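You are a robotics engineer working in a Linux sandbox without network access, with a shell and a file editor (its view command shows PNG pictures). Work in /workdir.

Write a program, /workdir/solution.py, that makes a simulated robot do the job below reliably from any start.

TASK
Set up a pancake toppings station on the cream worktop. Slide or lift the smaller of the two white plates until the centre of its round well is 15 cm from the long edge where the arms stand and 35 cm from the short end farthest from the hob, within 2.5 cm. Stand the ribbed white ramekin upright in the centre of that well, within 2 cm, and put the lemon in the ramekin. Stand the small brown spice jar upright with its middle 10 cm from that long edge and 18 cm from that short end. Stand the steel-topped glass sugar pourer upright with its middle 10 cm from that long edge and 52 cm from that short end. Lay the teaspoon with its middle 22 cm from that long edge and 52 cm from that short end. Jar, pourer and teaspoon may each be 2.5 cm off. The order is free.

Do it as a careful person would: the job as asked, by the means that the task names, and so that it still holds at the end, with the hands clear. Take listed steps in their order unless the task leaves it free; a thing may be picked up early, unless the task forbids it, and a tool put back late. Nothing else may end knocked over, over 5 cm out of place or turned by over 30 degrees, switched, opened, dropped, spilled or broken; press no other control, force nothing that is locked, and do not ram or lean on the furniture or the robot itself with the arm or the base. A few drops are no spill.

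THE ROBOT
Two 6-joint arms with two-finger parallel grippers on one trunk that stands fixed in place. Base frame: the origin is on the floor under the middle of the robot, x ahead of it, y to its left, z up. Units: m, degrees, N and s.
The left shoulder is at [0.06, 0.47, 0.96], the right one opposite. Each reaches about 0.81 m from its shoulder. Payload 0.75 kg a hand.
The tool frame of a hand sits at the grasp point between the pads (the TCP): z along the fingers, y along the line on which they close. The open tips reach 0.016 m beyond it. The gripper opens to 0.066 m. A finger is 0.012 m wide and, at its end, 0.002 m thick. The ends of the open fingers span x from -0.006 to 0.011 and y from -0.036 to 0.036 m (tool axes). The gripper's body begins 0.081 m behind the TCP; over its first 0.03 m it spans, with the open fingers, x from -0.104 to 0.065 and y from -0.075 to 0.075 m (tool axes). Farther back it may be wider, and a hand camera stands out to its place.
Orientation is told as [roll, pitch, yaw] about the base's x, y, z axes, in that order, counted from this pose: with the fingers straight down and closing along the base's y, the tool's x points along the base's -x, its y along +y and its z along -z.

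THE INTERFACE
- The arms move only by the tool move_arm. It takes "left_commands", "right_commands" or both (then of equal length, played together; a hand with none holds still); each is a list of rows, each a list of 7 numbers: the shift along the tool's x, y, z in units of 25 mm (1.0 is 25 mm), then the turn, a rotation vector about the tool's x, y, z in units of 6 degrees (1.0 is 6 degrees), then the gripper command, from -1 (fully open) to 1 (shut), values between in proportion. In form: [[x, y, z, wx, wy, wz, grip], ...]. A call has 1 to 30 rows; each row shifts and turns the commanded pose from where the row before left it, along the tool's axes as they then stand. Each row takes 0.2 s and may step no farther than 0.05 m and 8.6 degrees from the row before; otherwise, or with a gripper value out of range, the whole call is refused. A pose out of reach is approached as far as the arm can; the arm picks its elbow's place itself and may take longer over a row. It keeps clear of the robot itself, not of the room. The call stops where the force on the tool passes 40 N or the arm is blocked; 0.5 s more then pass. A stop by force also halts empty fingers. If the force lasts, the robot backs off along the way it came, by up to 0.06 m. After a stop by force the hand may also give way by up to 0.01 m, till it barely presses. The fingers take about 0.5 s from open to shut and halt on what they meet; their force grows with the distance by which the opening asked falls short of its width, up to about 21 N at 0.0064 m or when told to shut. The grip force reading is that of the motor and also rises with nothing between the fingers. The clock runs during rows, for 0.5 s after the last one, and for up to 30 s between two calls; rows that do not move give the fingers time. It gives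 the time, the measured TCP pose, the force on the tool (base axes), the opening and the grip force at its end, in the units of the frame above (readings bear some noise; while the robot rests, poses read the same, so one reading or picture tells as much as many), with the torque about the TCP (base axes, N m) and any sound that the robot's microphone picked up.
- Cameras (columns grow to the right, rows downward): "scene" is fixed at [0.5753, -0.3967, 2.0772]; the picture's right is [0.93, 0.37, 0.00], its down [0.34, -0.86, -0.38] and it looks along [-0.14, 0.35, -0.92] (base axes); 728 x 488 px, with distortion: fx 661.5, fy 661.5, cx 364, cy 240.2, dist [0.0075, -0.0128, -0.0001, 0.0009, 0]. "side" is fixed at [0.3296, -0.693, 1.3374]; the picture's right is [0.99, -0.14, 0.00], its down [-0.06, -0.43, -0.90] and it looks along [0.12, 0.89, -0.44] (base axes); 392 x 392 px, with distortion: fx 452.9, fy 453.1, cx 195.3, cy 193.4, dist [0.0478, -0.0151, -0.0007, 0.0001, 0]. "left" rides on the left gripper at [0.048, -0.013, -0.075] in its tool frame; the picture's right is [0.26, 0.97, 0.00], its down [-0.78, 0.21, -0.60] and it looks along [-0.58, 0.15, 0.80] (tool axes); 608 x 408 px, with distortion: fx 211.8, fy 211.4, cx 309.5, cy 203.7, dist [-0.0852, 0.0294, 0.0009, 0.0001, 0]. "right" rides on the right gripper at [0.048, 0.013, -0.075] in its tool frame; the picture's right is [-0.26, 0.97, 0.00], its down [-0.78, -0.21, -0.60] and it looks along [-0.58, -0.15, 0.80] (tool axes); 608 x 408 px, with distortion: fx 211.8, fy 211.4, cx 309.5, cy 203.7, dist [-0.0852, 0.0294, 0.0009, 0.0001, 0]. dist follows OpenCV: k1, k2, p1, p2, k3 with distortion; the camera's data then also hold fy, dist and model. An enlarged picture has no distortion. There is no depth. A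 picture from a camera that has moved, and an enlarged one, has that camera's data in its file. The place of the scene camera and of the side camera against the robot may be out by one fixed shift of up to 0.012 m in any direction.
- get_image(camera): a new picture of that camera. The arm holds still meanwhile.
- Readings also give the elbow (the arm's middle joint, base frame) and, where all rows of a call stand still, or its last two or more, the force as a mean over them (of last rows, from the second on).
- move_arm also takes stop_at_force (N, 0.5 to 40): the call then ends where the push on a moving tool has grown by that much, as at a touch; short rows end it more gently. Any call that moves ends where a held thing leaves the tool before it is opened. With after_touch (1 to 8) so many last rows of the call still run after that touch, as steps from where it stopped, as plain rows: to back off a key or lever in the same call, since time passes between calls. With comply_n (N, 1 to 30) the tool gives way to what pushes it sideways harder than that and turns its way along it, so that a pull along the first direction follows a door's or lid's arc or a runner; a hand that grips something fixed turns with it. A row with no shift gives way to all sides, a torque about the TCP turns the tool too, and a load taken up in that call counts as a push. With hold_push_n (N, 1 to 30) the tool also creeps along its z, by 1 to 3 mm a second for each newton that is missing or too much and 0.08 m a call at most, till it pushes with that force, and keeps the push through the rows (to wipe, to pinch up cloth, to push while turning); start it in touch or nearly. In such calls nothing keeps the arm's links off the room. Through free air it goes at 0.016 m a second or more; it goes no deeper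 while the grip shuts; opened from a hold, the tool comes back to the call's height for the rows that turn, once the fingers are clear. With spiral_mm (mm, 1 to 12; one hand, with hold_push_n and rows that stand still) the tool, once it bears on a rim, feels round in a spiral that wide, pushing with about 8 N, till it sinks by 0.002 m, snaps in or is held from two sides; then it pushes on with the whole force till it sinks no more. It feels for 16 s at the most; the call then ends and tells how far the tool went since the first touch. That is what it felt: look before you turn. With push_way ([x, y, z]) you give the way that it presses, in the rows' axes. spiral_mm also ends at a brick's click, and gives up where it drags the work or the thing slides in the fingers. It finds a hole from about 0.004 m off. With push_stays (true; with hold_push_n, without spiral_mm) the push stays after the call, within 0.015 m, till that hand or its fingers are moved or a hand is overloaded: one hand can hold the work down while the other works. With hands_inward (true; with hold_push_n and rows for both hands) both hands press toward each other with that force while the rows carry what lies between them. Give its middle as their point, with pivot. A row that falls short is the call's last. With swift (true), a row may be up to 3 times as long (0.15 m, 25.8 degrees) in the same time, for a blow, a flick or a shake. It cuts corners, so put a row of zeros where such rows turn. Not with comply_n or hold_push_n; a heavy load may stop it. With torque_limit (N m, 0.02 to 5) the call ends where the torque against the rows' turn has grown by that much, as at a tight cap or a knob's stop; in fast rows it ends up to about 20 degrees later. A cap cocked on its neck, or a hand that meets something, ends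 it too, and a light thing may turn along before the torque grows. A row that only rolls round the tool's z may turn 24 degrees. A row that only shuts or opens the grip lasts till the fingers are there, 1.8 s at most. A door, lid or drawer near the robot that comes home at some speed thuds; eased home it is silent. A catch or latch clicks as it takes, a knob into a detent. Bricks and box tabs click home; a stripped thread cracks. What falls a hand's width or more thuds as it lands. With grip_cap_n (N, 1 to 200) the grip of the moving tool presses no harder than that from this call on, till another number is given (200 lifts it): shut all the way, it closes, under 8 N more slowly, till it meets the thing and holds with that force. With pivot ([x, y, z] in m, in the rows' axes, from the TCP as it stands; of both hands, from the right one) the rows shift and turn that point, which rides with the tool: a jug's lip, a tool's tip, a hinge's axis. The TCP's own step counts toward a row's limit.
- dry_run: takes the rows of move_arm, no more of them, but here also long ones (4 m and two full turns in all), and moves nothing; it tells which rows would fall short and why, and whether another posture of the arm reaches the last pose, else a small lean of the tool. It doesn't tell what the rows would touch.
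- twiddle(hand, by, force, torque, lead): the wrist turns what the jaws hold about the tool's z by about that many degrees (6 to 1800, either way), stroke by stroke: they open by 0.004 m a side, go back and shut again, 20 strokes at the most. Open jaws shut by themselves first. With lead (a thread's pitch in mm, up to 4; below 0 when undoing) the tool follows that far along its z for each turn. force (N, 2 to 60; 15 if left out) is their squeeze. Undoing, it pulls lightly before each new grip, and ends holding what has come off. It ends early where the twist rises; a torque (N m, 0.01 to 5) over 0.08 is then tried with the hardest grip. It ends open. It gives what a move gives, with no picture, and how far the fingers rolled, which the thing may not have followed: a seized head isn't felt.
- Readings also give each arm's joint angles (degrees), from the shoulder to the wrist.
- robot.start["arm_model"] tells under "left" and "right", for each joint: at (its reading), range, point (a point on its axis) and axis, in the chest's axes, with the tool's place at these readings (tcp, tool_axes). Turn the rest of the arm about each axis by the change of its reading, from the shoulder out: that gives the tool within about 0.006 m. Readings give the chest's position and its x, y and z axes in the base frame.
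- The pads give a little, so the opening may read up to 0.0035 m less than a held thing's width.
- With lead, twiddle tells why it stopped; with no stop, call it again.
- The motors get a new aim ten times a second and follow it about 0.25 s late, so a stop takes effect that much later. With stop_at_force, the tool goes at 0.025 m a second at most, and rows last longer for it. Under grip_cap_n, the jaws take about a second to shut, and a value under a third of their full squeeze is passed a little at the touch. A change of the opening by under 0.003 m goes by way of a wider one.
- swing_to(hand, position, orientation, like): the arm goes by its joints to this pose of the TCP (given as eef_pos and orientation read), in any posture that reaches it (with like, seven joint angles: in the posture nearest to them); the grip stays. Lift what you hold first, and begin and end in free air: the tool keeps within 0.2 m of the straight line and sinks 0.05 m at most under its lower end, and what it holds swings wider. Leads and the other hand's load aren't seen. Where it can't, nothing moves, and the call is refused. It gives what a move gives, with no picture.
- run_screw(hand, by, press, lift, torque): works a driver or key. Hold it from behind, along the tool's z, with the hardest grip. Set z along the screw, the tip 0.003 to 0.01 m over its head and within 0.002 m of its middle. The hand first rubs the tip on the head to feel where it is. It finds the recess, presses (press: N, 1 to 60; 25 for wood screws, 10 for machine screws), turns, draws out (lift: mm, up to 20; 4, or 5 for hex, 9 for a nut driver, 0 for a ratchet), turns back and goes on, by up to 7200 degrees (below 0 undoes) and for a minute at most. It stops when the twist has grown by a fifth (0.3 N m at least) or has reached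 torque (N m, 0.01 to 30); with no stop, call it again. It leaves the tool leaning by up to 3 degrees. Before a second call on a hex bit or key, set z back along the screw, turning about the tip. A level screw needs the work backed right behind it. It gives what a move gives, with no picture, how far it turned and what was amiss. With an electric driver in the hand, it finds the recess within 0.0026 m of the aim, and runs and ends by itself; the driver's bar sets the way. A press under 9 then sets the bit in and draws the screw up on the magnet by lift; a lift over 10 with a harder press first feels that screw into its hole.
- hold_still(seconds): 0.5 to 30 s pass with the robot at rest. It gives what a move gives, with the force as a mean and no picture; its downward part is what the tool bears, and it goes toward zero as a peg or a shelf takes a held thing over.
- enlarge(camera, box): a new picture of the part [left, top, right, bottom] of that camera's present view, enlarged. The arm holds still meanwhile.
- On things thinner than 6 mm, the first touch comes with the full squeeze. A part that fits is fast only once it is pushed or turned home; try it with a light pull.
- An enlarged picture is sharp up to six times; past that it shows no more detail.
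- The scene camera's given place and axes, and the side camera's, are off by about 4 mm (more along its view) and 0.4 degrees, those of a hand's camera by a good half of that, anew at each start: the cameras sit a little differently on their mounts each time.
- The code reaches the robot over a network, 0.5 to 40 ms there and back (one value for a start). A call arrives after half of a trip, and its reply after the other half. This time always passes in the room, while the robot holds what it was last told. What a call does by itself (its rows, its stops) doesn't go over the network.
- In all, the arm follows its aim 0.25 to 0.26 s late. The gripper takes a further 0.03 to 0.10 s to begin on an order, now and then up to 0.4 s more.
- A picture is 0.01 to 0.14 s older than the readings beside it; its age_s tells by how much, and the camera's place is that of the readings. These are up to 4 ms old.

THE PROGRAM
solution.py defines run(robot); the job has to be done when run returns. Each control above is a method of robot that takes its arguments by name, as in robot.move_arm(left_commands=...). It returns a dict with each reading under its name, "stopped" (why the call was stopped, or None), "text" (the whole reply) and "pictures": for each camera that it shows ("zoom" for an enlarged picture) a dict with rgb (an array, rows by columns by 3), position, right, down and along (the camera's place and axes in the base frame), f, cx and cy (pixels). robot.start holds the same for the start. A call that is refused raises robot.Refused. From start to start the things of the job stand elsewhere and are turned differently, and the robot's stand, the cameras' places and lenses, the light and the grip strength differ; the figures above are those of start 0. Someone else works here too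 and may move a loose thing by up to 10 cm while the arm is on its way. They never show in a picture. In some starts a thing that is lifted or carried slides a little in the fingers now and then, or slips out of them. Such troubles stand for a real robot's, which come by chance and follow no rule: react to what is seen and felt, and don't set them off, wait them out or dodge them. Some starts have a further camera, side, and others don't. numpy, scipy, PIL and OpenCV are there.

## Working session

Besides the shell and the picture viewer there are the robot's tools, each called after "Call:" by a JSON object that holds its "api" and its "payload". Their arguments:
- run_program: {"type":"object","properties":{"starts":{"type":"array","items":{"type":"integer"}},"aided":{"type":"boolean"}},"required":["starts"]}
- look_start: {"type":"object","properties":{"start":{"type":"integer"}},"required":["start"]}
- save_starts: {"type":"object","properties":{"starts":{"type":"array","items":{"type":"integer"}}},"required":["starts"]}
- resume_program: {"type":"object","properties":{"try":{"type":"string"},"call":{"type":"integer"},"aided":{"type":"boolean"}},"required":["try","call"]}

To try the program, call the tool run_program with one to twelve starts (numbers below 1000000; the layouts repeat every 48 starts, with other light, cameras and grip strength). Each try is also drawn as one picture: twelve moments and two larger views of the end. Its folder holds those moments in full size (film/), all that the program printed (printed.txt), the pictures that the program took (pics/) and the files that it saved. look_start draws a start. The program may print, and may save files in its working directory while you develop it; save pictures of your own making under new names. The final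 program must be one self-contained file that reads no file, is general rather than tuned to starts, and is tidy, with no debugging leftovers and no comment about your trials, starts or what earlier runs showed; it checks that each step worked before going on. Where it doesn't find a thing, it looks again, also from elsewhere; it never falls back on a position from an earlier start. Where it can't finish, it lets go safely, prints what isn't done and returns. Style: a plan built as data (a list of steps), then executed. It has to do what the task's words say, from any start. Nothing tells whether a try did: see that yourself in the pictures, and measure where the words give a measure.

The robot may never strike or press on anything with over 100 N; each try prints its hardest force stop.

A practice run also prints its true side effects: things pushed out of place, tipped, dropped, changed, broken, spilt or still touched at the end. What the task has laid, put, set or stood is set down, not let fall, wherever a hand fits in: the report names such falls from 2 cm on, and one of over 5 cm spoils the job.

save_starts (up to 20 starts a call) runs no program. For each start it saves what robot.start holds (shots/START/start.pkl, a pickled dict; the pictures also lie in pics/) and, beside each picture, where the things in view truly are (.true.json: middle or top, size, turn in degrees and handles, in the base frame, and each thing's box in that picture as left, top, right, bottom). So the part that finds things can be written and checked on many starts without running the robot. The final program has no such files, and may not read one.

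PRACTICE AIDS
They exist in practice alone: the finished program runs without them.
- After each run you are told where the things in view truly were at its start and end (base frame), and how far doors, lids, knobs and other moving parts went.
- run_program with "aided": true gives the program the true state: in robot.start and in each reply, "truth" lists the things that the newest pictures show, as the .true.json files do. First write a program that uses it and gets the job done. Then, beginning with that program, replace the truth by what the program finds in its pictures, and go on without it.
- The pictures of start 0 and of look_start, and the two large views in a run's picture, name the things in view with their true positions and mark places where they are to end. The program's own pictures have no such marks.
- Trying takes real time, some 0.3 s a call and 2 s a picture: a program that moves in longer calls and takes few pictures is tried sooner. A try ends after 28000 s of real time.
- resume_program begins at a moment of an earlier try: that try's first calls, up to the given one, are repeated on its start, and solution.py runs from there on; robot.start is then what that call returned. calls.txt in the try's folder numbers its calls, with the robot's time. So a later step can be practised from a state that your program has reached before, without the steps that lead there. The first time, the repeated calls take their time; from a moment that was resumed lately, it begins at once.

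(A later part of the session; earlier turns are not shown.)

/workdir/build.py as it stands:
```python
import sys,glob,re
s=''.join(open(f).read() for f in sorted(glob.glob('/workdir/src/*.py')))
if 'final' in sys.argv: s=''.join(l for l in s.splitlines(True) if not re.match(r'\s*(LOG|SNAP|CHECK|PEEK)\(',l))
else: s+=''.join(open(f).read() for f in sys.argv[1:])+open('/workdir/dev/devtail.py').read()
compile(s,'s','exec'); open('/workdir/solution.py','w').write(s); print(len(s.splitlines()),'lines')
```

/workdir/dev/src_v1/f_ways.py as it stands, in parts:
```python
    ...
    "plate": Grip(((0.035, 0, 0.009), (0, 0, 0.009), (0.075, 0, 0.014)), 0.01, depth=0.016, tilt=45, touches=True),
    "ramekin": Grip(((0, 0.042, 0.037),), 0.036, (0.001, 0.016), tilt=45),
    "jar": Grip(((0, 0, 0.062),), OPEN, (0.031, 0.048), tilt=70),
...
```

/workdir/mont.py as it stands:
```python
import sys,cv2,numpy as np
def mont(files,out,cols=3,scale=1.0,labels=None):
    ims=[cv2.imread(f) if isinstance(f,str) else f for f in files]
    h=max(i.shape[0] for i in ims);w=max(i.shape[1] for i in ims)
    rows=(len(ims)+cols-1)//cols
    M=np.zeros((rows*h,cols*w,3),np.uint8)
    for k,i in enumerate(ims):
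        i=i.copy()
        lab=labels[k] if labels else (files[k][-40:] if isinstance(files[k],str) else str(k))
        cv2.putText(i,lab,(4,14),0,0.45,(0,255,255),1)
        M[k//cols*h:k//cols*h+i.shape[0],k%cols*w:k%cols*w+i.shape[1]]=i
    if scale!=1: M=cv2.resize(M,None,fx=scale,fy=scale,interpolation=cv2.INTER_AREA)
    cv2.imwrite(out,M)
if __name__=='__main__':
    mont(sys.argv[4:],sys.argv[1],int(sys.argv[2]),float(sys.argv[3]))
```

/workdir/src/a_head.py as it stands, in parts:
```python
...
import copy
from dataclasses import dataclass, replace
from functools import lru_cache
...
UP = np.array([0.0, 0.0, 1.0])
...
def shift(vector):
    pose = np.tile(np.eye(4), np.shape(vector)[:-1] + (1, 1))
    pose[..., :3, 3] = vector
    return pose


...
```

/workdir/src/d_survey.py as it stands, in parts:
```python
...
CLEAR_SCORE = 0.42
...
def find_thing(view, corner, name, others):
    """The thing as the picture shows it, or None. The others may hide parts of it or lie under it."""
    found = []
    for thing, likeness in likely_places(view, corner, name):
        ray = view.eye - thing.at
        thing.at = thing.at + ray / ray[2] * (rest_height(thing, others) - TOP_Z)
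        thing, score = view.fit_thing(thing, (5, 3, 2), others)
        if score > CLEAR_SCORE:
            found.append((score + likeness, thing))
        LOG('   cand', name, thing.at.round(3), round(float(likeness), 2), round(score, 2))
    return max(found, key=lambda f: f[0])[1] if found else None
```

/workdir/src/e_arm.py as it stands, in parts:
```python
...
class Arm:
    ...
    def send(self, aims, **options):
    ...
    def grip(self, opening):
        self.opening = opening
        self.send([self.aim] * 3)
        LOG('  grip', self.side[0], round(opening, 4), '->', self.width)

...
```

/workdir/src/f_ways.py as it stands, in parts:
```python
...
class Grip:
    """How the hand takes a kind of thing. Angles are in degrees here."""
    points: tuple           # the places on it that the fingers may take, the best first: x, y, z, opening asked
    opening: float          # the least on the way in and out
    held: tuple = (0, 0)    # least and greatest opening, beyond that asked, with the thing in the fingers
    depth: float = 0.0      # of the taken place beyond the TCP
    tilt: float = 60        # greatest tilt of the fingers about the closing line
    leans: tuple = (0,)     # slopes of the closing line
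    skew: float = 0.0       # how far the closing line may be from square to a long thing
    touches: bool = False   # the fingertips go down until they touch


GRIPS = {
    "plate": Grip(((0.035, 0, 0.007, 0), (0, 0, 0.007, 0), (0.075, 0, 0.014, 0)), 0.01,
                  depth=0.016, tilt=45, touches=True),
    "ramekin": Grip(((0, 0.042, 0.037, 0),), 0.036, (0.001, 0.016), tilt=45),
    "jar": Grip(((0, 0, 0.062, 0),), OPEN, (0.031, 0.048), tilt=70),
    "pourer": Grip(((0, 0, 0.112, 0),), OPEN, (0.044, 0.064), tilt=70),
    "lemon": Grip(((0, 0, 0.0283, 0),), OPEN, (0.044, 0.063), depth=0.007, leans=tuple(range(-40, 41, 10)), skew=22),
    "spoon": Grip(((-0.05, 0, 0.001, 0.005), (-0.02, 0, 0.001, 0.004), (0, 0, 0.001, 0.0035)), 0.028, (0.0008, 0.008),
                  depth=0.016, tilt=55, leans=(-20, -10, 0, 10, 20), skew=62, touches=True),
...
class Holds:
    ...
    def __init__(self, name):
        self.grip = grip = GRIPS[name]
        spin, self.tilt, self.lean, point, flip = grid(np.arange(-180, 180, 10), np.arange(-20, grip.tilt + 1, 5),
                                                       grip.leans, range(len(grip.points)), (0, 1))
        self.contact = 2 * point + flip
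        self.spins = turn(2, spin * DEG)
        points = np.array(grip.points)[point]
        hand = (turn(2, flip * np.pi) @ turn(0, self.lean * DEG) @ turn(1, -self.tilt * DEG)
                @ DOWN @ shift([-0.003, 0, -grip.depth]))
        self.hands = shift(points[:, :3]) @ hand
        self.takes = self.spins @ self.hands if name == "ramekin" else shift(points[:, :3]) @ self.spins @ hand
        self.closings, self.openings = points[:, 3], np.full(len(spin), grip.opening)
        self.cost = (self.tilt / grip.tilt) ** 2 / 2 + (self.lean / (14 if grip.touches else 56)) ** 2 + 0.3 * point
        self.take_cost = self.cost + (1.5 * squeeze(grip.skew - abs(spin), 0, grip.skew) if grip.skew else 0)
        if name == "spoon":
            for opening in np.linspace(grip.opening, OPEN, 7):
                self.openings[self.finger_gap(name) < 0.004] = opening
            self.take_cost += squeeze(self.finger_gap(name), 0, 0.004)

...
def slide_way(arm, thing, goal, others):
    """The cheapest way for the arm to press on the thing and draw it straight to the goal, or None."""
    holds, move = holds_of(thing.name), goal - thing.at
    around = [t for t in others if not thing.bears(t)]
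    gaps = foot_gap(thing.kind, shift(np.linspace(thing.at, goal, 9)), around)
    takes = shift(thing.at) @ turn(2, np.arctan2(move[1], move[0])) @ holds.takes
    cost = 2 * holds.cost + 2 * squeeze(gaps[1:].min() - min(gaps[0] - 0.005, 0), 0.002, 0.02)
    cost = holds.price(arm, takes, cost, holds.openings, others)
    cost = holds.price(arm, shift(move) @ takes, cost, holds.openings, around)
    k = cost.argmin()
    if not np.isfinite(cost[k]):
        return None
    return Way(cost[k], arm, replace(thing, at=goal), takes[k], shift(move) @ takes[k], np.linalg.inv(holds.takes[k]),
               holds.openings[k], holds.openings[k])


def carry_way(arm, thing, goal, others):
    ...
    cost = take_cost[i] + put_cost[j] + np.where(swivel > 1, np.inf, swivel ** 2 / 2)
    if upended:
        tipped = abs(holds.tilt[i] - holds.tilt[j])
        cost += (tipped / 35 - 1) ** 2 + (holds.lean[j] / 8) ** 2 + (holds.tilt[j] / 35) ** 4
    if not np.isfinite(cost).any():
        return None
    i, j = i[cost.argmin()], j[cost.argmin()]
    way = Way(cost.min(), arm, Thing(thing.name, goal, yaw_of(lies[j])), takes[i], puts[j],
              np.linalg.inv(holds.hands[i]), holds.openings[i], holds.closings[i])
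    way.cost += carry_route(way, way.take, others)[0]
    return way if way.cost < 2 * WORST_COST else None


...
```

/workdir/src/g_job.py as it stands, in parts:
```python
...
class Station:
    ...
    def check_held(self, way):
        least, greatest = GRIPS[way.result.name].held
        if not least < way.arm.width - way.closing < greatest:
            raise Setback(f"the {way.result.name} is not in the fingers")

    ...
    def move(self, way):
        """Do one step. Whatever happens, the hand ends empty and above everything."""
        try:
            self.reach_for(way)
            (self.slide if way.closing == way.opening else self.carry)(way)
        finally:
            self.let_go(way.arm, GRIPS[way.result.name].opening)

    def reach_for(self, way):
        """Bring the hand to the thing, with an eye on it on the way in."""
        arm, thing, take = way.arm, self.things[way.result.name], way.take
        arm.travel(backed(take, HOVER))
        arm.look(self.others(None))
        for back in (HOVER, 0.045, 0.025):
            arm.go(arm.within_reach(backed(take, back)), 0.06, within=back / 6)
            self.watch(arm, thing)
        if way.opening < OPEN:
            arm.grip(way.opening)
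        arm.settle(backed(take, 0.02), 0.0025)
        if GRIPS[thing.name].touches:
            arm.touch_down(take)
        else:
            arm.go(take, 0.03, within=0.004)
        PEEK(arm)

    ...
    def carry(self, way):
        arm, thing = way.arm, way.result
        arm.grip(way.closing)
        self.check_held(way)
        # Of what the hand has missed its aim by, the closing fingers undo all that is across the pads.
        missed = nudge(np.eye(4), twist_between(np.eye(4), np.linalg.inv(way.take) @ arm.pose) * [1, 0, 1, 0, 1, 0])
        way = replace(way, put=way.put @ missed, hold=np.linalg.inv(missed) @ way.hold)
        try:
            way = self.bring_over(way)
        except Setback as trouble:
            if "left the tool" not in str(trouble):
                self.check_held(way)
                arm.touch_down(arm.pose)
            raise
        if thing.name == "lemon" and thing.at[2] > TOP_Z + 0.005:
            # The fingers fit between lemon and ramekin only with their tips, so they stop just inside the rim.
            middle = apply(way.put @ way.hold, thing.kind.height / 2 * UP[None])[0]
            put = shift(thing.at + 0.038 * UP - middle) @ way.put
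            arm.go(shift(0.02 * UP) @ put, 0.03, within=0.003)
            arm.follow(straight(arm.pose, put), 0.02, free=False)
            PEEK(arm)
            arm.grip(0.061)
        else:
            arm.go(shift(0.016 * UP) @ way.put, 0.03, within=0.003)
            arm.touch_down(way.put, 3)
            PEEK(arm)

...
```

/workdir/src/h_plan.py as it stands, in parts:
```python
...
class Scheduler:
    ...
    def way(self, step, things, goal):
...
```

```bash
cd /workdir && python3 build.py && cat dev/lib.py && (OMP_NUM_THREADS=1 python3 dev/p1.py - $(seq 0 17) > /tmp/pa.txt & OMP_NUM_THREADS=1 python3 dev/p1.py - $(seq 18 35) > /tmp/pb.txt; wait; cat /tmp/pa.txt /tmp/pb.txt)
```

```text
1412 lines
import sys,glob,pickle,json,os,time
sys.path+=['/workdir','/workdir/dev']
from mont import mont
LOGS=[]
def LOG(*a): LOGS.append(' '.join(map(str,a)))
def SNAP(*a,**k): pass
CHECK=PEEK=SNAP
for f in sorted(glob.glob('/workdir/src/*.py')): exec(compile(open(f).read(),f,'exec'))
np.set_printoptions(suppress=True,linewidth=220)
NAMES={'side plate':'plate','ramekin':'ramekin','spice jar':'jar','sugar pourer':'pourer','lemon':'lemon','teaspoon':'spoon'}
def shot_truth(s): return {NAMES[t['name']]:t for t in json.load(open(f'/workdir/shots/{s}/pics/000_scene.true.json'))['things'] if t['name'] in NAMES}
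def loadpic(path):
    P=json.load(open(path.replace('.png','.json'))); P['rgb']=cv2.imread(path)[...,::-1].copy(); return P
def draw(view,things,corner=None):
    im=view.rgb[...,::-1].astype(np.uint8).copy()
    for t in things:
        for cloud,_ in t.kind.parts:
            for u in view.project(outline(apply(t.pose,cloud),view.eye)[0]):
                if abs(u).max()<3000: cv2.circle(im,tuple(np.rint(u).astype(int)),0,(0,0,255),-1)
    return im
def run_pics(run):
    ns=[int(l.split()[0]) for l in open(run+'/calls.txt') if 'get_image' in l or 'enlarge' in l]
    fs=sorted((f for f in glob.glob(run+'/pics/*.png') if '/000_' not in f),key=lambda f:int(os.path.basename(f).split('_')[0]))
    return dict(zip(ns,fs))
2  pla* r0.4 spo l1.9 pla l0.3 pou l0.0 ram r0.5 jar r0.0 lem r2.5  11.4
10  spo* l6.8 pla r0.7 spo l0.3 pou l0.6 ram r0.8 jar r0.0 lem r2.1  7.3
12  pla r0.2 pou l0.0 ram r0.3 jar r0.0 lem r1.0 spo l7.2  63.5
14  pla* l0.1 pou l0.3 spo l0.4 pla l0.3 ram r0.8 jar r0.0 lem r3.9  24.8
15  pla r0.8 spo* r7.5 spo l0.5 pou l1.9 ram r0.3 jar r0.0 lem r1.1  17.6
16  pla* r0.0 spo* r3.0 pla r0.1 spo l0.7 pou l1.6 ram r0.3 jar r0.0 lem r0.9  23.7
21  pla* r0.1 pou* l0.3 jar r0.0 spo l4.2 pla r0.1 pou l0.5 ram r0.4 lem r1.1  16.7
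22  pla* l0.1 spo l1.5 pla r0.1 pou l0.3 ram r0.4 jar r0.1 lem r1.1  5.2
23  pla* r0.1 spo l1.8 pla r0.2 pou l0.7 ram r0.4 jar r0.0 lem r1.0  12.0
24  pla* l0.3 spo l1.5 pla l0.3 pou l0.0 ram r0.5 jar r0.0 lem r1.8  8.5
26  pla* r0.3 spo l1.4 pla r0.3 pou l0.5 ram r0.5 jar r0.0 lem r2.6  4.2
28  pla r0.2 pou l0.1 ram r0.3 jar r0.0 lem r1.0 spo l4.9  46.9
31  pla* r0.1 spo l1.0 pla r0.2 pou l0.8 ram r0.4 jar r0.0 lem r1.2  5.6
34  pla* l0.1 spo l0.5 pla r0.3 pou l0.9 ram r0.5 jar r0.1 lem r2.3  10.1
```

```bash
cd /workdir && cat > /tmp/e.py <<'EOF'
import sys; sys.path.append('dev'); from ed import *
rep('f','''Grip(((-0.05, 0, 0.001, 0.005), (-0.02, 0, 0.001, 0.004), (0, 0, 0.001, 0.0035)), 0.028, (0.0008, 0.008),''','''Grip(((-0.035, 0, 0.001), (-0.02, 0, 0.001), (-0.048, 0, 0.001), (0, 0, 0.001)), 0.028, (0.0006, 0.012),''')
rep('f','Grip(((0.035, 0, 0.007, 0), (0, 0, 0.007, 0), (0.075, 0, 0.014, 0)), 0.01,\n                  depth','Grip(((0.035, 0, 0.007), (0, 0, 0.007), (0.075, 0, 0.014)), 0.01, depth')
rep('f','0.042, 0.037, 0)','0.042, 0.037)'); rep('f','0.062, 0)','0.062)'); rep('f','0.112, 0)','0.112)'); rep('f','0.0283, 0)','0.0283)')
rep('f',', the best first: x, y, z, opening asked',', the best first')
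rep('f','held: tuple = (0, 0)    # least and greatest opening, beyond that asked, with the thing in the fingers','held: tuple = ()        # least and greatest opening with the thing in the fingers; none if it is slid')
rep('f','    opening: float\n    closing: float\n','    opening: float\n')
rep('f','self.closings, self.openings = points[:, 3], np.full','self.openings = np.full')
rep('f','''self.hands = shift(points[:, :3]) @ hand''','self.hands = shift(points) @ hand')
rep('f','''else shift(points[:, :3]) @''','else shift(points) @')
rep('f','holds.openings[k], holds.openings[k])','holds.openings[k])')
rep('f',', holds.closings[i])',')')
rep('g','way.arm.width - way.closing','way.arm.width')
rep('g','(self.slide if way.closing == way.opening else self.carry)(way)','(self.carry if GRIPS[way.result.name].held else self.slide)(way)')
rep('g','''        arm.grip(way.closing)
''','''        if GRIPS[thing.name].touches:
            arm.send([shift(0.003 * UP) @ arm.aim])
        arm.grip(0)
''')
rep('e','''        self.opening = opening
        self.send([self.aim] * 3)
''','''        """Open or shut the fingers. They may halt on a scrape or on a thing that rolls over; then they go on."""
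        self.opening = opening
        for _ in range(3):
            with suppress(Setback):
                self.send([self.aim] * 3)
                break
''')
rep('a','from dataclasses','from contextlib import suppress\nfrom dataclasses')
rep('d','''        if score > CLEAR_SCORE:
            found''','''        if score > 0.53:
            found''')
EOF
python3 /tmp/e.py && python3 build.py
```

```text
1417 lines
```

Call:
{"api": "run_program", "payload": {"starts": [0,1,2,3,4,5,7,8,9,10,11,12], "aided": true}}

```text
start 0: the program ran to its end; ended at 360 s after 255 calls; force stops 1, the hardest at 40 N; side effects: none; picture: runs/012_start0/film.png
truly, at the start (base frame, m): side plate middle [0.41, 0.15, 0.86], turned 180.0 degrees; island worktop top [0.68, 0.5, 0.85], turned 180.0 degrees; ramekin middle [0.461, -0.147, 0.873], turned 164.0 degrees; spice jar middle [0.56, -0.251, 0.9], turned -72.0 degrees; sugar pourer middle [0.568, 0.306, 0.917], turned 97.0 degrees; lemon middle [0.649, -0.085, 0.878], turned -161.0 degrees; teaspoon middle [0.609, 0.085, 0.857], turned -90.0 degrees; lid middle [0.56, -0.251, 0.944], turned -72.0 degrees
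truly, at the end (base frame, m): side plate middle [0.453, 0.048, 0.86], turned -177.0 degrees; island worktop top [0.68, 0.5, 0.85], turned 180.0 degrees; ramekin middle [0.445, 0.049, 0.879], turned -173.0 degrees; spice jar middle [0.397, -0.123, 0.9], turned -54.0 degrees; sugar pourer middle [0.397, 0.219, 0.917], turned 77.0 degrees; lemon middle [0.442, 0.051, 0.895], turned -124.0 degrees; teaspoon middle [0.519, 0.22, 0.857], turned -9.0 degrees; lid middle [0.397, -0.123, 0.944], turned -54.0 degrees

start 1: the program ran to its end; ended at 448 s after 313 calls; force stops 5, the hardest at 40 N; side effects: none; picture: runs/012_start1/film.png
truly, at the start (base frame, m): side plate middle [0.41, 0.1, 0.86], turned 180.0 degrees; island worktop top [0.68, 0.45, 0.85], turned 180.0 degrees; ramekin middle [0.356, -0.259, 0.873], turned -2.0 degrees; spice jar middle [0.52, -0.187, 0.9], turned -85.0 degrees; sugar pourer middle [0.662, 0.139, 0.917], turned -176.0 degrees; lemon middle [0.526, -0.284, 0.878], turned 46.0 degrees; teaspoon middle [0.556, 0.087, 0.857], turned -90.0 degrees; lid middle [0.52, -0.187, 0.944], turned -85.0 degrees
truly, at the end (base frame, m): side plate middle [0.458, -0.003, 0.86], turned -179.0 degrees; island worktop top [0.68, 0.45, 0.85], turned 180.0 degrees; ramekin middle [0.454, -0.002, 0.879], turned 18.0 degrees; spice jar middle [0.403, -0.171, 0.9], turned -75.0 degrees; sugar pourer middle [0.401, 0.169, 0.917], turned 179.0 degrees; lemon middle [0.454, -0.001, 0.896], turned 62.0 degrees; teaspoon middle [0.534, 0.177, 0.857], turned -59.0 degrees; lid middle [0.403, -0.171, 0.944], turned -75.0 degrees

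start 2: the program ran to its end; ended at 387 s after 264 calls; force stops 0; side effects: none; picture: runs/012_start2/film.png
truly, at the start (base frame, m): side plate middle [0.41, 0.1, 0.86], turned 180.0 degrees; island worktop top [0.68, 0.45, 0.85], turned 180.0 degrees; ramekin middle [0.449, -0.277, 0.873], turned -147.0 degrees; spice jar middle [0.568, -0.267, 0.9], turned -133.0 degrees; sugar pourer middle [0.464, 0.26, 0.917], turned 146.0 degrees; lemon middle [0.67, -0.095, 0.878], turned -97.0 degrees; teaspoon middle [0.541, -0.011, 0.857], turned -90.0 degrees; lid middle [0.568, -0.267, 0.944], turned -133.0 degrees
truly, at the end (base frame, m): side plate middle [0.449, -0.005, 0.86], turned 178.0 degrees; island worktop top [0.68, 0.45, 0.85], turned 180.0 degrees; ramekin middle [0.449, -0.007, 0.879], turned -125.0 degrees; spice jar middle [0.401, -0.169, 0.9], turned -112.0 degrees; sugar pourer middle [0.399, 0.17, 0.917], turned 135.0 degrees; lemon middle [0.444, -0.006, 0.896], turned -98.0 degrees; teaspoon middle [0.524, 0.173, 0.857], turned 41.0 degrees; lid middle [0.401, -0.169, 0.944], turned -112.0 degrees; bottle cap middle [0.405, 0.565, 1.056], turned 162.0 degrees

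start 3: the program ran to its end; ended at 316 s after 205 calls; force stops 0; side effects: none; picture: runs/012_start3/film.png
truly, at the start (base frame, m): side plate middle [0.41, 0.0, 0.86], turned -180.0 degrees; island worktop top [0.68, 0.35, 0.85], turned -180.0 degrees; ramekin middle [0.37, -0.344, 0.873], turned 80.0 degrees; spice jar middle [0.619, -0.266, 0.9], turned 118.0 degrees; sugar pourer middle [0.465, 0.155, 0.917], turned 164.0 degrees; lemon middle [0.661, -0.37, 0.878], turned 41.0 degrees; teaspoon middle [0.601, -0.055, 0.857], turned -90.0 degrees; lid middle [0.619, -0.266, 0.944], turned 118.0 degrees
truly, at the end (base frame, m): side plate middle [0.446, -0.096, 0.86], turned -177.0 degrees; island worktop top [0.68, 0.35, 0.85], turned -180.0 degrees; ramekin middle [0.448, -0.099, 0.879], turned 103.0 degrees; spice jar middle [0.403, -0.271, 0.9], turned 129.0 degrees; sugar pourer middle [0.4, 0.072, 0.917], turned 155.0 degrees; lemon middle [0.445, -0.101, 0.897], turned 90.0 degrees; teaspoon middle [0.523, 0.079, 0.857], turned -107.0 degrees; lid middle [0.403, -0.271, 0.944], turned 129.0 degrees; bottle cap middle [0.405, 0.465, 1.056], turned 162.0 degrees; batter bottle middle [0.405, 0.465, 0.956], turned 162.0 degrees

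start 4: the program ran to its end; ended at 568 s after 334 calls; force stops 0; side effects: none; picture: runs/012_start4/film.png
truly, at the start (base frame, m): side plate middle [0.41, 0.05, 0.86], turned -180.0 degrees; ramekin middle [0.475, -0.31, 0.873], turned 81.0 degrees; spice jar middle [0.571, -0.233, 0.9], turned 110.0 degrees; sugar pourer middle [0.59, 0.176, 0.917], turned -6.0 degrees; lemon middle [0.657, -0.182, 0.878], turned -61.0 degrees; teaspoon middle [0.588, -0.034, 0.857], turned -90.0 degrees; lid middle [0.571, -0.233, 0.944], turned 110.0 degrees
truly, at the end (base frame, m): side plate middle [0.454, -0.046, 0.86], turned 174.0 degrees; island worktop top [0.68, 0.4, 0.85], turned -180.0 degrees; ramekin middle [0.452, -0.049, 0.879], turned 105.0 degrees; spice jar middle [0.4, -0.219, 0.9], turned 120.0 degrees; sugar pourer middle [0.404, 0.124, 0.917], turned -26.0 degrees; lemon middle [0.446, -0.047, 0.896], turned -88.0 degrees; teaspoon middle [0.524, 0.123, 0.857], turned 54.0 degrees; lid middle [0.4, -0.219, 0.944], turned 120.0 degrees; bottle cap middle [0.405, 0.515, 1.056], turned 162.0 degrees

start 5: the program ran to its end; ended at 287 s after 206 calls; force stops 0; side effects: none; picture: runs/012_start5/film.png
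truly, at the start (base frame, m): side plate middle [0.41, 0.1, 0.86], turned 180.0 degrees; island worktop top [0.68, 0.45, 0.85], turned 180.0 degrees; ramekin middle [0.382, -0.197, 0.873], turned -107.0 degrees; spice jar middle [0.501, -0.244, 0.9], turned 158.0 degrees; sugar pourer middle [0.502, 0.327, 0.917], turned -78.0 degrees; lemon middle [0.678, -0.222, 0.878], turned 3.0 degrees; teaspoon middle [0.611, 0.089, 0.857], turned -90.0 degrees; lid middle [0.501, -0.244, 0.944], turned 158.0 degrees
truly, at the end (base frame, m): side plate middle [0.455, -0.001, 0.86], turned -179.0 degrees; island worktop top [0.68, 0.45, 0.85], turned 180.0 degrees; ramekin middle [0.456, -0.006, 0.879], turned -108.0 degrees; spice jar middle [0.4, -0.168, 0.9], turned 171.0 degrees; sugar pourer middle [0.399, 0.171, 0.917], turned -98.0 degrees; lemon middle [0.453, -0.005, 0.896], turned 42.0 degrees; teaspoon middle [0.521, 0.157, 0.857], turned -24.0 degrees; lid middle [0.4, -0.168, 0.944], turned 171.0 degrees

start 7: the program ran to its end; ended at 308 s after 208 calls; force stops 1, the hardest at 40 N; side effects: none; picture: runs/012_start7/film.png
truly, at the start (base frame, m): side plate middle [0.46, 0.1, 0.86], turned 180.0 degrees; island worktop top [0.73, 0.45, 0.85], turned 180.0 degrees; ramekin middle [0.396, -0.292, 0.873], turned 91.0 degrees; spice jar middle [0.687, -0.183, 0.9], turned -71.0 degrees; sugar pourer middle [0.494, 0.28, 0.917], turned 167.0 degrees; lemon middle [0.648, -0.279, 0.878], turned 29.0 degrees; teaspoon middle [0.61, 0.103, 0.857], turned -90.0 degrees; lid middle [0.687, -0.183, 0.944], turned -71.0 degrees
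truly, at the end (base frame, m): side plate middle [0.501, 0.003, 0.86], turned 179.0 degrees; island worktop top [0.73, 0.45, 0.85], turned 180.0 degrees; ramekin middle [0.493, 0.005, 0.879], turned 115.0 degrees; spice jar middle [0.457, -0.16, 0.9], turned -38.0 degrees; sugar pourer middle [0.449, 0.17, 0.917], turned 157.0 degrees; lemon middle [0.488, 0.008, 0.896], turned 48.0 degrees; teaspoon middle [0.573, 0.158, 0.857], turned 13.0 degrees; lid middle [0.457, -0.16, 0.944], turned -38.0 degrees

start 8: the program ran to its end; ended at 477 s after 328 calls; force stops 0; side effects: none; picture: runs/012_start8/film.png
truly, at the start (base frame, m): side plate middle [0.41, 0.15, 0.86], turned 180.0 degrees; island worktop top [0.68, 0.5, 0.85], turned 180.0 degrees; ramekin middle [0.358, -0.185, 0.873], turned 113.0 degrees; spice jar middle [0.495, -0.166, 0.9], turned 6.0 degrees; sugar pourer middle [0.488, 0.305, 0.917], turned -157.0 degrees; lemon middle [0.622, -0.223, 0.878], turned -42.0 degrees; teaspoon middle [0.622, 0.138, 0.857], turned -90.0 degrees; lid middle [0.495, -0.166, 0.944], turned 6.0 degrees; bottle cap middle [0.405, 0.615, 1.056], turned 162.0 degrees
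truly, at the end (base frame, m): side plate middle [0.455, 0.048, 0.86], turned -179.0 degrees; island worktop top [0.68, 0.5, 0.85], turned 180.0 degrees; ramekin middle [0.453, 0.054, 0.879], turned 127.0 degrees; spice jar middle [0.401, -0.119, 0.9], turned 15.0 degrees; sugar pourer middle [0.401, 0.218, 0.917], turned -177.0 degrees; lemon middle [0.455, 0.051, 0.895], turned 40.0 degrees; teaspoon middle [0.523, 0.219, 0.857], turned 29.0 degrees; lid middle [0.401, -0.119, 0.944], turned 15.0 degrees

start 9: the program ran to its end; ended at 302 s after 214 calls; force stops 0; side effects: none; picture: runs/012_start9/film.png
truly, at the start (base frame, m): side plate middle [0.41, 0.1, 0.86], turned 180.0 degrees; island worktop top [0.68, 0.45, 0.85], turned 180.0 degrees; ramekin middle [0.354, -0.239, 0.873], turned -145.0 degrees; spice jar middle [0.515, -0.241, 0.9], turned 140.0 degrees; sugar pourer middle [0.502, 0.308, 0.917], turned -118.0 degrees; lemon middle [0.611, -0.136, 0.878], turned -128.0 degrees; teaspoon middle [0.617, 0.196, 0.857], turned -90.0 degrees; lid middle [0.515, -0.241, 0.944], turned 140.0 degrees
truly, at the end (base frame, m): side plate middle [0.452, 0.004, 0.86], turned 178.0 degrees; island worktop top [0.68, 0.45, 0.85], turned 180.0 degrees; ramekin middle [0.451, 0.001, 0.879], turned -118.0 degrees; spice jar middle [0.4, -0.169, 0.9], turned 151.0 degrees; sugar pourer middle [0.4, 0.17, 0.917], turned -138.0 degrees; lemon middle [0.45, 0.001, 0.895], turned -112.0 degrees; teaspoon middle [0.517, 0.16, 0.857], turned -31.0 degrees; lid middle [0.4, -0.169, 0.944], turned 151.0 degrees

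start 10: the program ran to its end; ended at 484 s after 318 calls; force stops 1, the hardest at 40 N; side effects: none; picture: runs/012_start10/film.png
truly, at the start (base frame, m): side plate middle [0.46, 0.1, 0.86], turned 180.0 degrees; ramekin middle [0.415, -0.231, 0.873], turned -147.0 degrees; spice jar middle [0.577, -0.279, 0.9], turned 92.0 degrees; sugar pourer middle [0.522, 0.307, 0.917], turned 160.0 degrees; lemon middle [0.67, -0.286, 0.878], turned 128.0 degrees; teaspoon middle [0.619, -0.036, 0.857], turned -90.0 degrees; lid middle [0.577, -0.279, 0.944], turned 92.0 degrees
truly, at the end (base frame, m): side plate middle [0.502, 0.003, 0.86], turned 180.0 degrees; island worktop top [0.73, 0.45, 0.85], turned 180.0 degrees; ramekin middle [0.494, 0.007, 0.879], turned -124.0 degrees; spice jar middle [0.452, -0.169, 0.9], turned 111.0 degrees; sugar pourer middle [0.452, 0.169, 0.917], turned 142.0 degrees; lemon middle [0.495, 0.007, 0.911], turned -139.0 degrees; teaspoon middle [0.576, 0.166, 0.857], turned -158.0 degrees; lid middle [0.452, -0.169, 0.944], turned 111.0 degrees

start 11: the program ran to its end; ended at 562 s after 368 calls; force stops 0; side effects: none; picture: runs/012_start11/film.png
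truly, at the start (base frame, m): side plate middle [0.41, 0.1, 0.86], turned 180.0 degrees; island worktop top [0.68, 0.45, 0.85], turned 180.0 degrees; ramekin middle [0.387, -0.297, 0.873], turned -174.0 degrees; spice jar middle [0.548, -0.283, 0.9], turned -65.0 degrees; sugar pourer middle [0.476, 0.3, 0.917], turned -142.0 degrees; lemon middle [0.664, -0.124, 0.878], turned 81.0 degrees; teaspoon middle [0.603, 0.082, 0.857], turned -90.0 degrees; lid middle [0.548, -0.283, 0.944], turned -65.0 degrees
truly, at the end (base frame, m): side plate middle [0.456, 0.001, 0.86], turned -176.0 degrees; island worktop top [0.68, 0.45, 0.85], turned 180.0 degrees; ramekin middle [0.453, 0.002, 0.879], turned -144.0 degrees; spice jar middle [0.402, -0.169, 0.9], turned -45.0 degrees; sugar pourer middle [0.399, 0.173, 0.917], turned -163.0 degrees; lemon middle [0.452, 0.0, 0.897], turned 80.0 degrees; teaspoon middle [0.529, 0.156, 0.857], turned 23.0 degrees; lid middle [0.402, -0.169, 0.944], turned -45.0 degrees

start 12: the program ran to its end; ended at 351 s after 241 calls; force stops 0; side effects: none; picture: runs/012_start12/film.png
truly, at the start (base frame, m): side plate middle [0.41, 0.05, 0.86], turned -180.0 degrees; island worktop top [0.68, 0.4, 0.85], turned -180.0 degrees; ramekin middle [0.491, -0.225, 0.873], turned 93.0 degrees; spice jar middle [0.39, -0.309, 0.9], turned -159.0 degrees; sugar pourer middle [0.5, 0.288, 0.917], turned 41.0 degrees; lemon middle [0.69, -0.25, 0.878], turned -163.0 degrees; teaspoon middle [0.601, -0.069, 0.857], turned -90.0 degrees; lid middle [0.39, -0.309, 0.944], turned -159.0 degrees
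truly, at the end (base frame, m): side plate middle [0.453, -0.046, 0.86], turned -180.0 degrees; island worktop top [0.68, 0.4, 0.85], turned -180.0 degrees; ramekin middle [0.451, -0.046, 0.879], turned 137.0 degrees; spice jar middle [0.403, -0.221, 0.9], turned -150.0 degrees; sugar pourer middle [0.4, 0.125, 0.917], turned 21.0 degrees; lemon middle [0.449, -0.046, 0.896], turned -140.0 degrees; teaspoon middle [0.519, 0.135, 0.857], turned 9.0 degrees; lid middle [0.403, -0.221, 0.944], turned -150.0 degrees; bottle cap middle [0.405, 0.515, 1.056], turned 162.0 degrees; batter bottle middle [0.405, 0.515, 0.956], turned 162.0 degrees
```

```bash
cd /workdir && ./sm '012*' x; cp -r src dev/src_v2
```

```text
012_0 12:plaL <15 pla 14 23 0> <17 pla 22 38 0> !unseen 25:plaL 51:spoL 86:spoL 117:pouL 149:ramR 185:jarR 219:lemR 
    RESULT pla 4 jar 4 pou 3 spo 1 ram 8 lem 4/t22 z 0.895
012_1 12:spoL 47:plaL 71:pouL !force 96:pouL !force 123:pouL !force 152:pouL !force 178:pouL 212:ramR 246:jarR 278:lemR 
    RESULT pla 9 jar 3 pou 1 spo 16 ram 4 lem 1/t17 z 0.896
012_2 12:plaR 36:spoL 73:plaL 98:spoL 130:pouL 161:ramR 197:jarR 231:lemR 
    RESULT pla 5 jar 1 pou 1 spo 5 ram 2 lem 5/t31 z 0.896
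012_3 12:plaR 36:pouL 68:spoL 103:ramR 137:jarR 171:lemR 
    RESULT pla 6 jar 3 pou 2 spo 9 ram 4 lem 4/t37 z 0.897
012_4 12:plaR 38:pouL 72:ramR 106:jarR 138:lemR 169:spoL !miss 192:plaR <207 ram 96 -122 3> <207 lem 98 -123 3> <208 ram 9 -8 3> <208 lem 9 -9 3> <209 lem -3 6 -6> 216:spoR 252:spoL 286:plaR <301 ram -92 114 10> <301 lem -95 116 8> <302 ram -5 9 1> <302 lem -5 9 0> <303 ram 5 -5 -11> <303 lem 8 -8 -8> 310:plaR <326 ram -10 7 2> <326 lem -11 8 2> 
    RESULT pla 6 jar 1 pou 6 spo 5 ram 4 lem 6/t37 z 0.896
012_5 12:plaL 36:spoL 74:pouL 107:ramR 141:jarR 172:lemR 
    RESULT pla 5 jar 2 pou 1 spo 13 ram 5 lem 3/t35 z 0.896
012_7 12:plaR 36:spoL 70:pouL 101:ramR 139:jarR !force 171:lemR 
    RESULT pla 3 jar 12 pou 1 spo 12 ram 8 lem 6/t35 z 0.896
012_8 12:plaL 37:spoL 73:spoL 105:spoL 135:spoL 167:spoL 198:pouL 229:ramR 263:jarR 294:lemR 
    RESULT pla 5 jar 1 pou 2 spo 3 ram 6 lem 4/t21 z 0.895
012_9 12:plaR 36:spoL 74:pouL 104:ramR <109 ram 73 16 0> !unseen 117:ramR 150:jarR 182:lemR 
    RESULT pla 4 jar 1 pou 0 spo 10 ram 3 lem 1/t23 z 0.895
012_10 12:spoL <17 spo -47 -84 0> !unseen 25:spoR 61:spoL 100:plaR 124:spoL 161:pouL 192:ramR !miss 216:ramR 250:jarR 283:lemR 
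    RESULT pla 4 jar 2 pou 2 spo 7 ram 9 lem 1/t22 z 0.911
012_11 12:plaL 37:spoL 77:spoL !unseen 91:spoL !miss 116:pouL 153:spoL !unseen 167:spoL 199:spoL 231:spoL 265:ramR 302:jarR 335:lemR 
    RESULT pla 6 jar 2 pou 3 spo 17 ram 3 lem 2/t38 z 0.897
012_12 12:spoL 48:plaR 72:spoL 110:pouL 142:ramR 175:jarR 206:lemR 
    RESULT pla 5 jar 3 pou 5 spo 15 ram 2 lem 2/t22 z 0.896
```

```bash
cd /workdir && ./lg '012*start1' 'STEP|STOP|mv|sunk|grip|hand|force' 71 95; ./lg '012*start1' 'STEP|STOP|force' 96 212;  ./lg '012*start7' 'STEP|STOP|mv|sunk|grip|hand|force' 150 171
```

```text
== runs/012_start1
71 STEP pourer left cost 1.2 to [0.1 0.52] skew 40 x 10 op 66 | tilt 45 lean 0 q[-26 -35 41 -15 40 17] | tilt 45 lean 0 q[-30 -76 106 -53 33 74]
72 mv l [0.631 0.164 1.035] err [3.2 -0.6 -9.1 0.3 1.3 0] q [-24 -48 51 -16 45 18] lead [-2 -0 15] h [1 -1] F [-12 5 -1]
74 mv l [0.631 0.164 1.017] err [0.3 0.9 -4.9 0.2 0.8 0.3] q [-24 -49 56 -16 41 19] lead [-3 -1 20] h [-1 1] F [24 -10 3]
76 mv l [0.648 0.151 0.996] err [-2.3 -0.2 3.6 -0.1 -0.6 0] q [-25 -45 52 -16 39 19] lead [-0 -1 17] h [1 -1] F [-20 10 -3]
78 mv l [0.658 0.142 0.982] err [0.9 0.1 -0.4 -0 0.1 0.1] q [-25 -40 47 -16 40 18] lead [-1 -1 17] h [1 -1] F [-24 12 -4]
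80 mv l [0.661 0.139 0.978] err [0.1 0.2 0 0.1 -0.1 -0.1] q [-26 -40 46 -16 40 18] lead [-1 -1 17] h [1 -1] F [-24 11 -4]
81 mv l [0.672 0.13 0.964] err [-0.9 -0.9 0.8 -0 0.1 -0.3] q [-26 -35 41 -15 41 17] lead [-0 -0 16] h [1 -1] F [-26 12 -4]
82 peek pourer [0.662, 0.139, 0.917] tilt 0 yaw -176.0 [0.85, 0.985] hand [0.663 0.137 0.965] w 0.066
83 grip l 0 -> 0.0537
84 mv l [0.672 0.13 0.989] err [0.5 0.2 -6.5 0.6 0.3 -0.2] q [-26 -35 37 -14 45 16] lead [-1 -1 23] h [-1 -1] F [-11 5 -10]
85 mv l [0.672 0.13 0.989] err [0.8 -0 -5.3 0.2 0.4 0.3] q [-26 -35 37 -13 45 15] lead [-2 -0 28] h [-1 -0.1] F [25 -10 -1]
86 in hand [-4 1 9 -0 -5 0] 0.57
86 peek pourer [0.662, 0.139, 0.936] tilt 1 yaw -175.0 [0.868, 1.004] hand [0.665 0.137 0.983] w 0.0537
87 STOPPED row 4 (left hand): the force on the tool passed its limit at 40 N 
88 mv l [0.665 0.131 0.969] err [0.5 -1.1 7.3 0.2 -0.2 0.1] q [-26 -35 38 -13 46 15] lead [-2 -0 28] h [-1 -1] contact F [12 -5 -11]
89 STOPPED row 3 (left hand): the force on the tool passed its limit at 40 N 
90 grip l 0.066 -> 0.066
91 mv l [0.627 0.163 1.029] err [-1 -1 24.7 -0.6 -1.6 0] q [-25 -51 50 -14 47 16] lead [-1 0 3] h [-1 1] F [23 -12 3]
92 peek pourer [0.651, 0.143, 0.917] tilt 0 yaw -176.0 [0.85, 0.985] hand [0.619 0.169 1.053] w 0.066
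93 mv l [0.626 0.162 1.053] err [-0.1 0.4 0 -0.1 0 0] q [-25 -51 50 -14 47 16] lead [-1 0 3] h [-1 1] F [20 -11 2]
94 grip l 0.066 -> 0.066
94 SETBACK row 3 (left hand): the force on the tool passed its limit at 40 N 
95 mv l [0.14 0.2 1.1] err [-3.5 0.9 5.1 -0.3 -2.2 0.1] q [-77 -96 88 2 97 -8] lead [3 -1 -2] h [-1 1] F [4 -12 7]
== runs/012_start1
96 STEP pourer left cost 0.9 to [0.1 0.52] skew 20 x 12 op 66 | tilt 40 lean 0 q[-31 -36 39 10 47 -19] | tilt 40 lean 0 q[-50 -77 104 37 31 -61]
112 force left 34
112 STOPPED row 3 (left hand): the force on the tool passed its limit at 40 N 
121 SETBACK row 3 (left hand): the force on the tool passed its limit at 40 N 
123 STEP pourer left cost 0.9 to [0.1 0.52] skew 20 x 12 op 66 | tilt 40 lean 0 q[-31 -36 40 10 47 -20] | tilt 40 lean 0 q[-50 -77 104 37 31 -61]
141 force left 34
141 STOPPED row 4 (left hand): the force on the tool passed its limit at 40 N 
150 SETBACK row 4 (left hand): the force on the tool passed its limit at 40 N 
152 STEP pourer left cost 0.8 to [0.1 0.52] skew 20 x 12 op 66 | tilt 40 lean 0 q[-32 -38 44 11 45 -21] | tilt 40 lean 0 q[-50 -77 104 37 31 -61]
167 STOPPED row 5 (left hand): the force on the tool passed its limit at 40 N 
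176 SETBACK row 5 (left hand): the force on the tool passed its limit at 40 N 
178 STEP pourer left cost 0.6 to [0.1 0.52] skew 20 x 11 op 66 | tilt 35 lean 0 q[-32 -37 40 9 53 -20] | tilt 35 lean 0 q[-46 -77 102 17 31 -32]
212 STEP ramekin right cost 0.5 to [0.16 0.35] skew -70 x -37 op 36 | tilt 15 lean 0 q[35 -79 115 16 42 -43] | tilt 15 lean 0 q[48 -35 44 13 70 -43]
== runs/012_start7
150 peek jar [0.687, -0.183, 0.9] tilt 0 yaw -71.0 [0.85, 0.95] hand [0.689 -0.184 0.914] w 0.066
151 grip r 0 -> 0.0412
152 mv r [0.692 -0.185 0.939] err [0.3 0.7 -9.2 -0.4 0.3 0.1] q [24 -29 34 3 46 -10] lead [1 -1 22] h [-1 -1] F [2 -1 -8]
153 force right 35
153 mv r [0.692 -0.185 0.939] err [0.3 1.1 0.6 0.1 0.1 -0.2] q [24 -30 33 3 46 -10] lead [1 -2 21] h [-1 -1] F [32 14 -0]
154 in hand [1 -0 -2 -0 1 0] 0.71
154 peek jar [0.689, -0.184, 0.925] tilt 0 yaw -72.0 [0.874, 0.975] hand [0.69 -0.182 0.939] w 0.0412
155 mv r [0.61 -0.179 0.938] err [0.4 -1.8 4.6 0.3 -0.3 -0.3] q [25 -46 64 19 36 -34] lead [0 -0 17] h [-1 1] F [21 8 -1]
156 in hand [0 0 0 0 0 0] 0.0
156 peek jar [0.614, -0.174, 0.9] tilt 2 yaw -66.0 [0.85, 0.951] hand [0.609 -0.178 0.942] w 0.0384
157 mv r [0.529 -0.175 0.938] err [-2.2 2 3.8 -0.2 -0.2 0.4] q [27 -57 82 33 35 -57] lead [3 -2 13] h [-1 1] F [15 8 0]
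158 in hand [0 0 0 0 0 0] 0.0
158 peek jar [0.529, -0.166, 0.9] tilt 2 yaw -52.0 [0.85, 0.951] hand [0.525 -0.17 0.942] w 0.0384
159 mv r [0.452 -0.169 0.938] err [-0 -1.6 3.6 0.3 -0.4 0] q [28 -65 94 43 38 -75] lead [3 -0 10] h [-1 1] F [12 7 -0]
160 in hand [0 0 0 0 0 0] 0.0
160 peek jar [0.454, -0.162, 0.901] tilt 2 yaw -39.0 [0.85, 0.951] hand [0.451 -0.167 0.942] w 0.0384
161 mv r [0.452 -0.169 0.93] err [2 2.4 12.4 1.3 -0.7 -0.7] q [29 -65 94 45 37 -75] lead [0 -3 -3] h [1 1] F [-1 -3 14]
162 mv r [0.452 -0.169 0.93] err [2.4 2.9 12.4 1.1 -0.9 -0.9] q [29 -65 94 44 36 -75] lead [-2 -6 -15] h [1 1] F [-5 -5 20]
163 STOPPED row 7 (right hand): the force on the tool passed its limit at 40 N 
164 grip r 0.066 -> 0.0656
165 mv r [0.438 -0.212 0.997] err [-3.5 -6.2 -18.1 -2.7 0.9 1.4] q [23 -75 99 40 44 -76] lead [1 0 3] h [-1 1] F [12 6 -4]
166 peek jar [0.457, -0.16, 0.9] tilt 0 yaw -38.0 [0.85, 0.95] hand [0.433 -0.215 0.979] w 0.0656
167 mv r [0.434 -0.218 1.036] err [0.5 -0.6 0.7 0.3 0.2 -0.1] q [23 -78 92 34 53 -67] lead [1 1 2] h [-1 -1] F [2 2 -9]
168 mv r [0.434 -0.218 1.036] err [0.6 -0.5 1 -0 -0.1 0] q [23 -78 92 34 53 -67] lead [-0 1 1] h [-1 -0.5] F [4 1 -4]
169 grip r 0.066 -> 0.0656
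169 SETBACK row 7 (right hand): the force on the tool passed its limit at 40 N 
170 mv r [0.14 -0.2 1.1] err [-0.2 0.5 0.4 0 -0.9 -0.2] q [75 -93 86 -3 96 0] lead [0 1 1] h [-1 -1] F [2 2 -7]
171 STEP lemon right cost 2.1 to [0.14 0.36] skew -0 x 8 op 66 | tilt 35 lean 0 q[17 -41 64 7 33 -17] | tilt 25 lean 0 q[48 -31 38 -1 58 -4]
```

```bash
cd /workdir && ./lg '012*start8' 'STEP|STOP|SURV|grip l 0.0 |peek' 37 198 | sed -E 's/SURVEY.*(spoon.*)/SURVEY \1/'
```

```text
== runs/012_start8
37 SURVEY spoon [322 440 0] e[0 2] y0
37 STEP spoon left cost 2.4 to [0.22 0.52] skew -50 x -33 op 60 | tilt 20 lean 0 q[-27 -29 39 -4 59 15] | tilt 20 lean 0 q[-40 -48 74 23 58 -80]
50 peek spoon [0.622, 0.138, 0.857] tilt 0 yaw -90.0 [0.85, 0.864] hand [0.623 0.177 0.868] w 0.0598
55 peek spoon [0.657, 0.144, 0.882] tilt 86 yaw -48.0 [0.861, 0.903] hand [0.624 0.176 0.89] w 0.0017
57 peek spoon [0.595, 0.161, 0.899] tilt 87 yaw -13.0 [0.878, 0.92] hand [0.552 0.168 0.904] w 0.0017
59 peek spoon [0.528, 0.22, 0.89] tilt 87 yaw 20.0 [0.868, 0.911] hand [0.489 0.202 0.894] w 0.0017
65 peek spoon [0.531, 0.218, 0.861] tilt 87 yaw 20.0 [0.84, 0.882] hand [0.491 0.201 0.866] w 0.0017
68 peek spoon [0.536, 0.205, 0.857] tilt 13 yaw 14.0 [0.847, 0.868] hand [0.467 0.187 0.936] w 0.0275
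73 SURVEY spoon [237 507 0] e[1 2] y1
73 STEP spoon left cost 1.0 to [0.22 0.52] skew -20 x -32 op 34 | tilt 20 lean 0 q[-40 -44 68 23 62 -84] | tilt 20 lean 0 q[-41 -48 74 24 58 -81]
87 peek spoon [0.536, 0.205, 0.857] tilt 13 yaw 14.0 [0.847, 0.868] hand [0.502 0.196 0.868] w 0.0347
91 peek spoon [0.532, 0.216, 0.882] tilt 86 yaw 24.0 [0.863, 0.902] hand [0.501 0.199 0.89] w 0.0017
97 peek spoon [0.522, 0.214, 0.861] tilt 87 yaw 20.0 [0.84, 0.882] hand [0.489 0.2 0.868] w 0.0017
100 peek spoon [0.527, 0.204, 0.857] tilt 13 yaw 12.0 [0.847, 0.868] hand [0.465 0.187 0.942] w 0.0275
105 SURVEY spoon [227 505 0] e[0 1] y1
105 STEP spoon left cost 1.0 to [0.22 0.52] skew -20 x -32 op 34 | tilt 20 lean 0 q[-41 -46 71 24 60 -84] | tilt 20 lean 0 q[-41 -48 74 24 57 -81]
118 peek spoon [0.527, 0.204, 0.857] tilt 13 yaw 12.0 [0.847, 0.868] hand [0.489 0.194 0.869] w 0.0354
122 peek spoon [0.522, 0.214, 0.88] tilt 86 yaw 23.0 [0.859, 0.901] hand [0.488 0.196 0.888] w 0.0014
127 peek spoon [0.523, 0.217, 0.862] tilt 88 yaw 20.0 [0.84, 0.885] hand [0.488 0.201 0.868] w 0.0014
130 peek spoon [0.528, 0.202, 0.857] tilt 18 yaw 12.0 [0.846, 0.869] hand [0.465 0.188 0.944] w 0.0275
135 SURVEY spoon [228 503 0] e[0 1] y-1
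135 STEP spoon left cost 1.0 to [0.22 0.52] skew -20 x -32 op 34 | tilt 20 lean 0 q[-41 -47 72 24 59 -82] | tilt 20 lean 0 q[-41 -48 74 24 57 -81]
149 peek spoon [0.528, 0.202, 0.857] tilt 18 yaw 12.0 [0.846, 0.869] hand [0.491 0.193 0.867] w 0.0347
153 peek spoon [0.525, 0.212, 0.886] tilt 86 yaw 21.0 [0.861, 0.911] hand [0.489 0.196 0.889] w 0.0014
159 peek spoon [0.524, 0.217, 0.865] tilt 87 yaw 20.0 [0.839, 0.891] hand [0.488 0.201 0.867] w 0.0014
162 peek spoon [0.529, 0.203, 0.857] tilt 18 yaw 12.0 [0.846, 0.869] hand [0.464 0.188 0.94] w 0.0275
167 SURVEY spoon [229 504 0] e[0 1] y-2
167 STEP spoon left cost 1.0 to [0.22 0.52] skew -20 x -32 op 34 | tilt 20 lean 0 q[-41 -47 71 23 59 -81] | tilt 20 lean 0 q[-41 -48 74 24 58 -81]
181 peek spoon [0.529, 0.203, 0.857] tilt 18 yaw 12.0 [0.846, 0.869] hand [0.492 0.195 0.867] w 0.0347
185 peek spoon [0.525, 0.215, 0.88] tilt 3 yaw 29.0 [0.87, 0.889] hand [0.491 0.197 0.889] w 0.0071
190 peek spoon [0.523, 0.219, 0.859] tilt 4 yaw 29.0 [0.85, 0.867] hand [0.489 0.202 0.867] w 0.0071
193 peek spoon [0.523, 0.219, 0.857] tilt 0 yaw 29.0 [0.85, 0.864] hand [0.466 0.19 0.941] w 0.0282
198 SURVEY spoon [224 520 0] e[1 1] y1
198 STEP pourer left cost 0.0 to [0.1 0.52] skew 60 x 2 op 66 | tilt 0 lean 0 q[-22 -58 69 2 78 38] | tilt 0 lean 0 q[-38 -65 79 2 75 43]
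```

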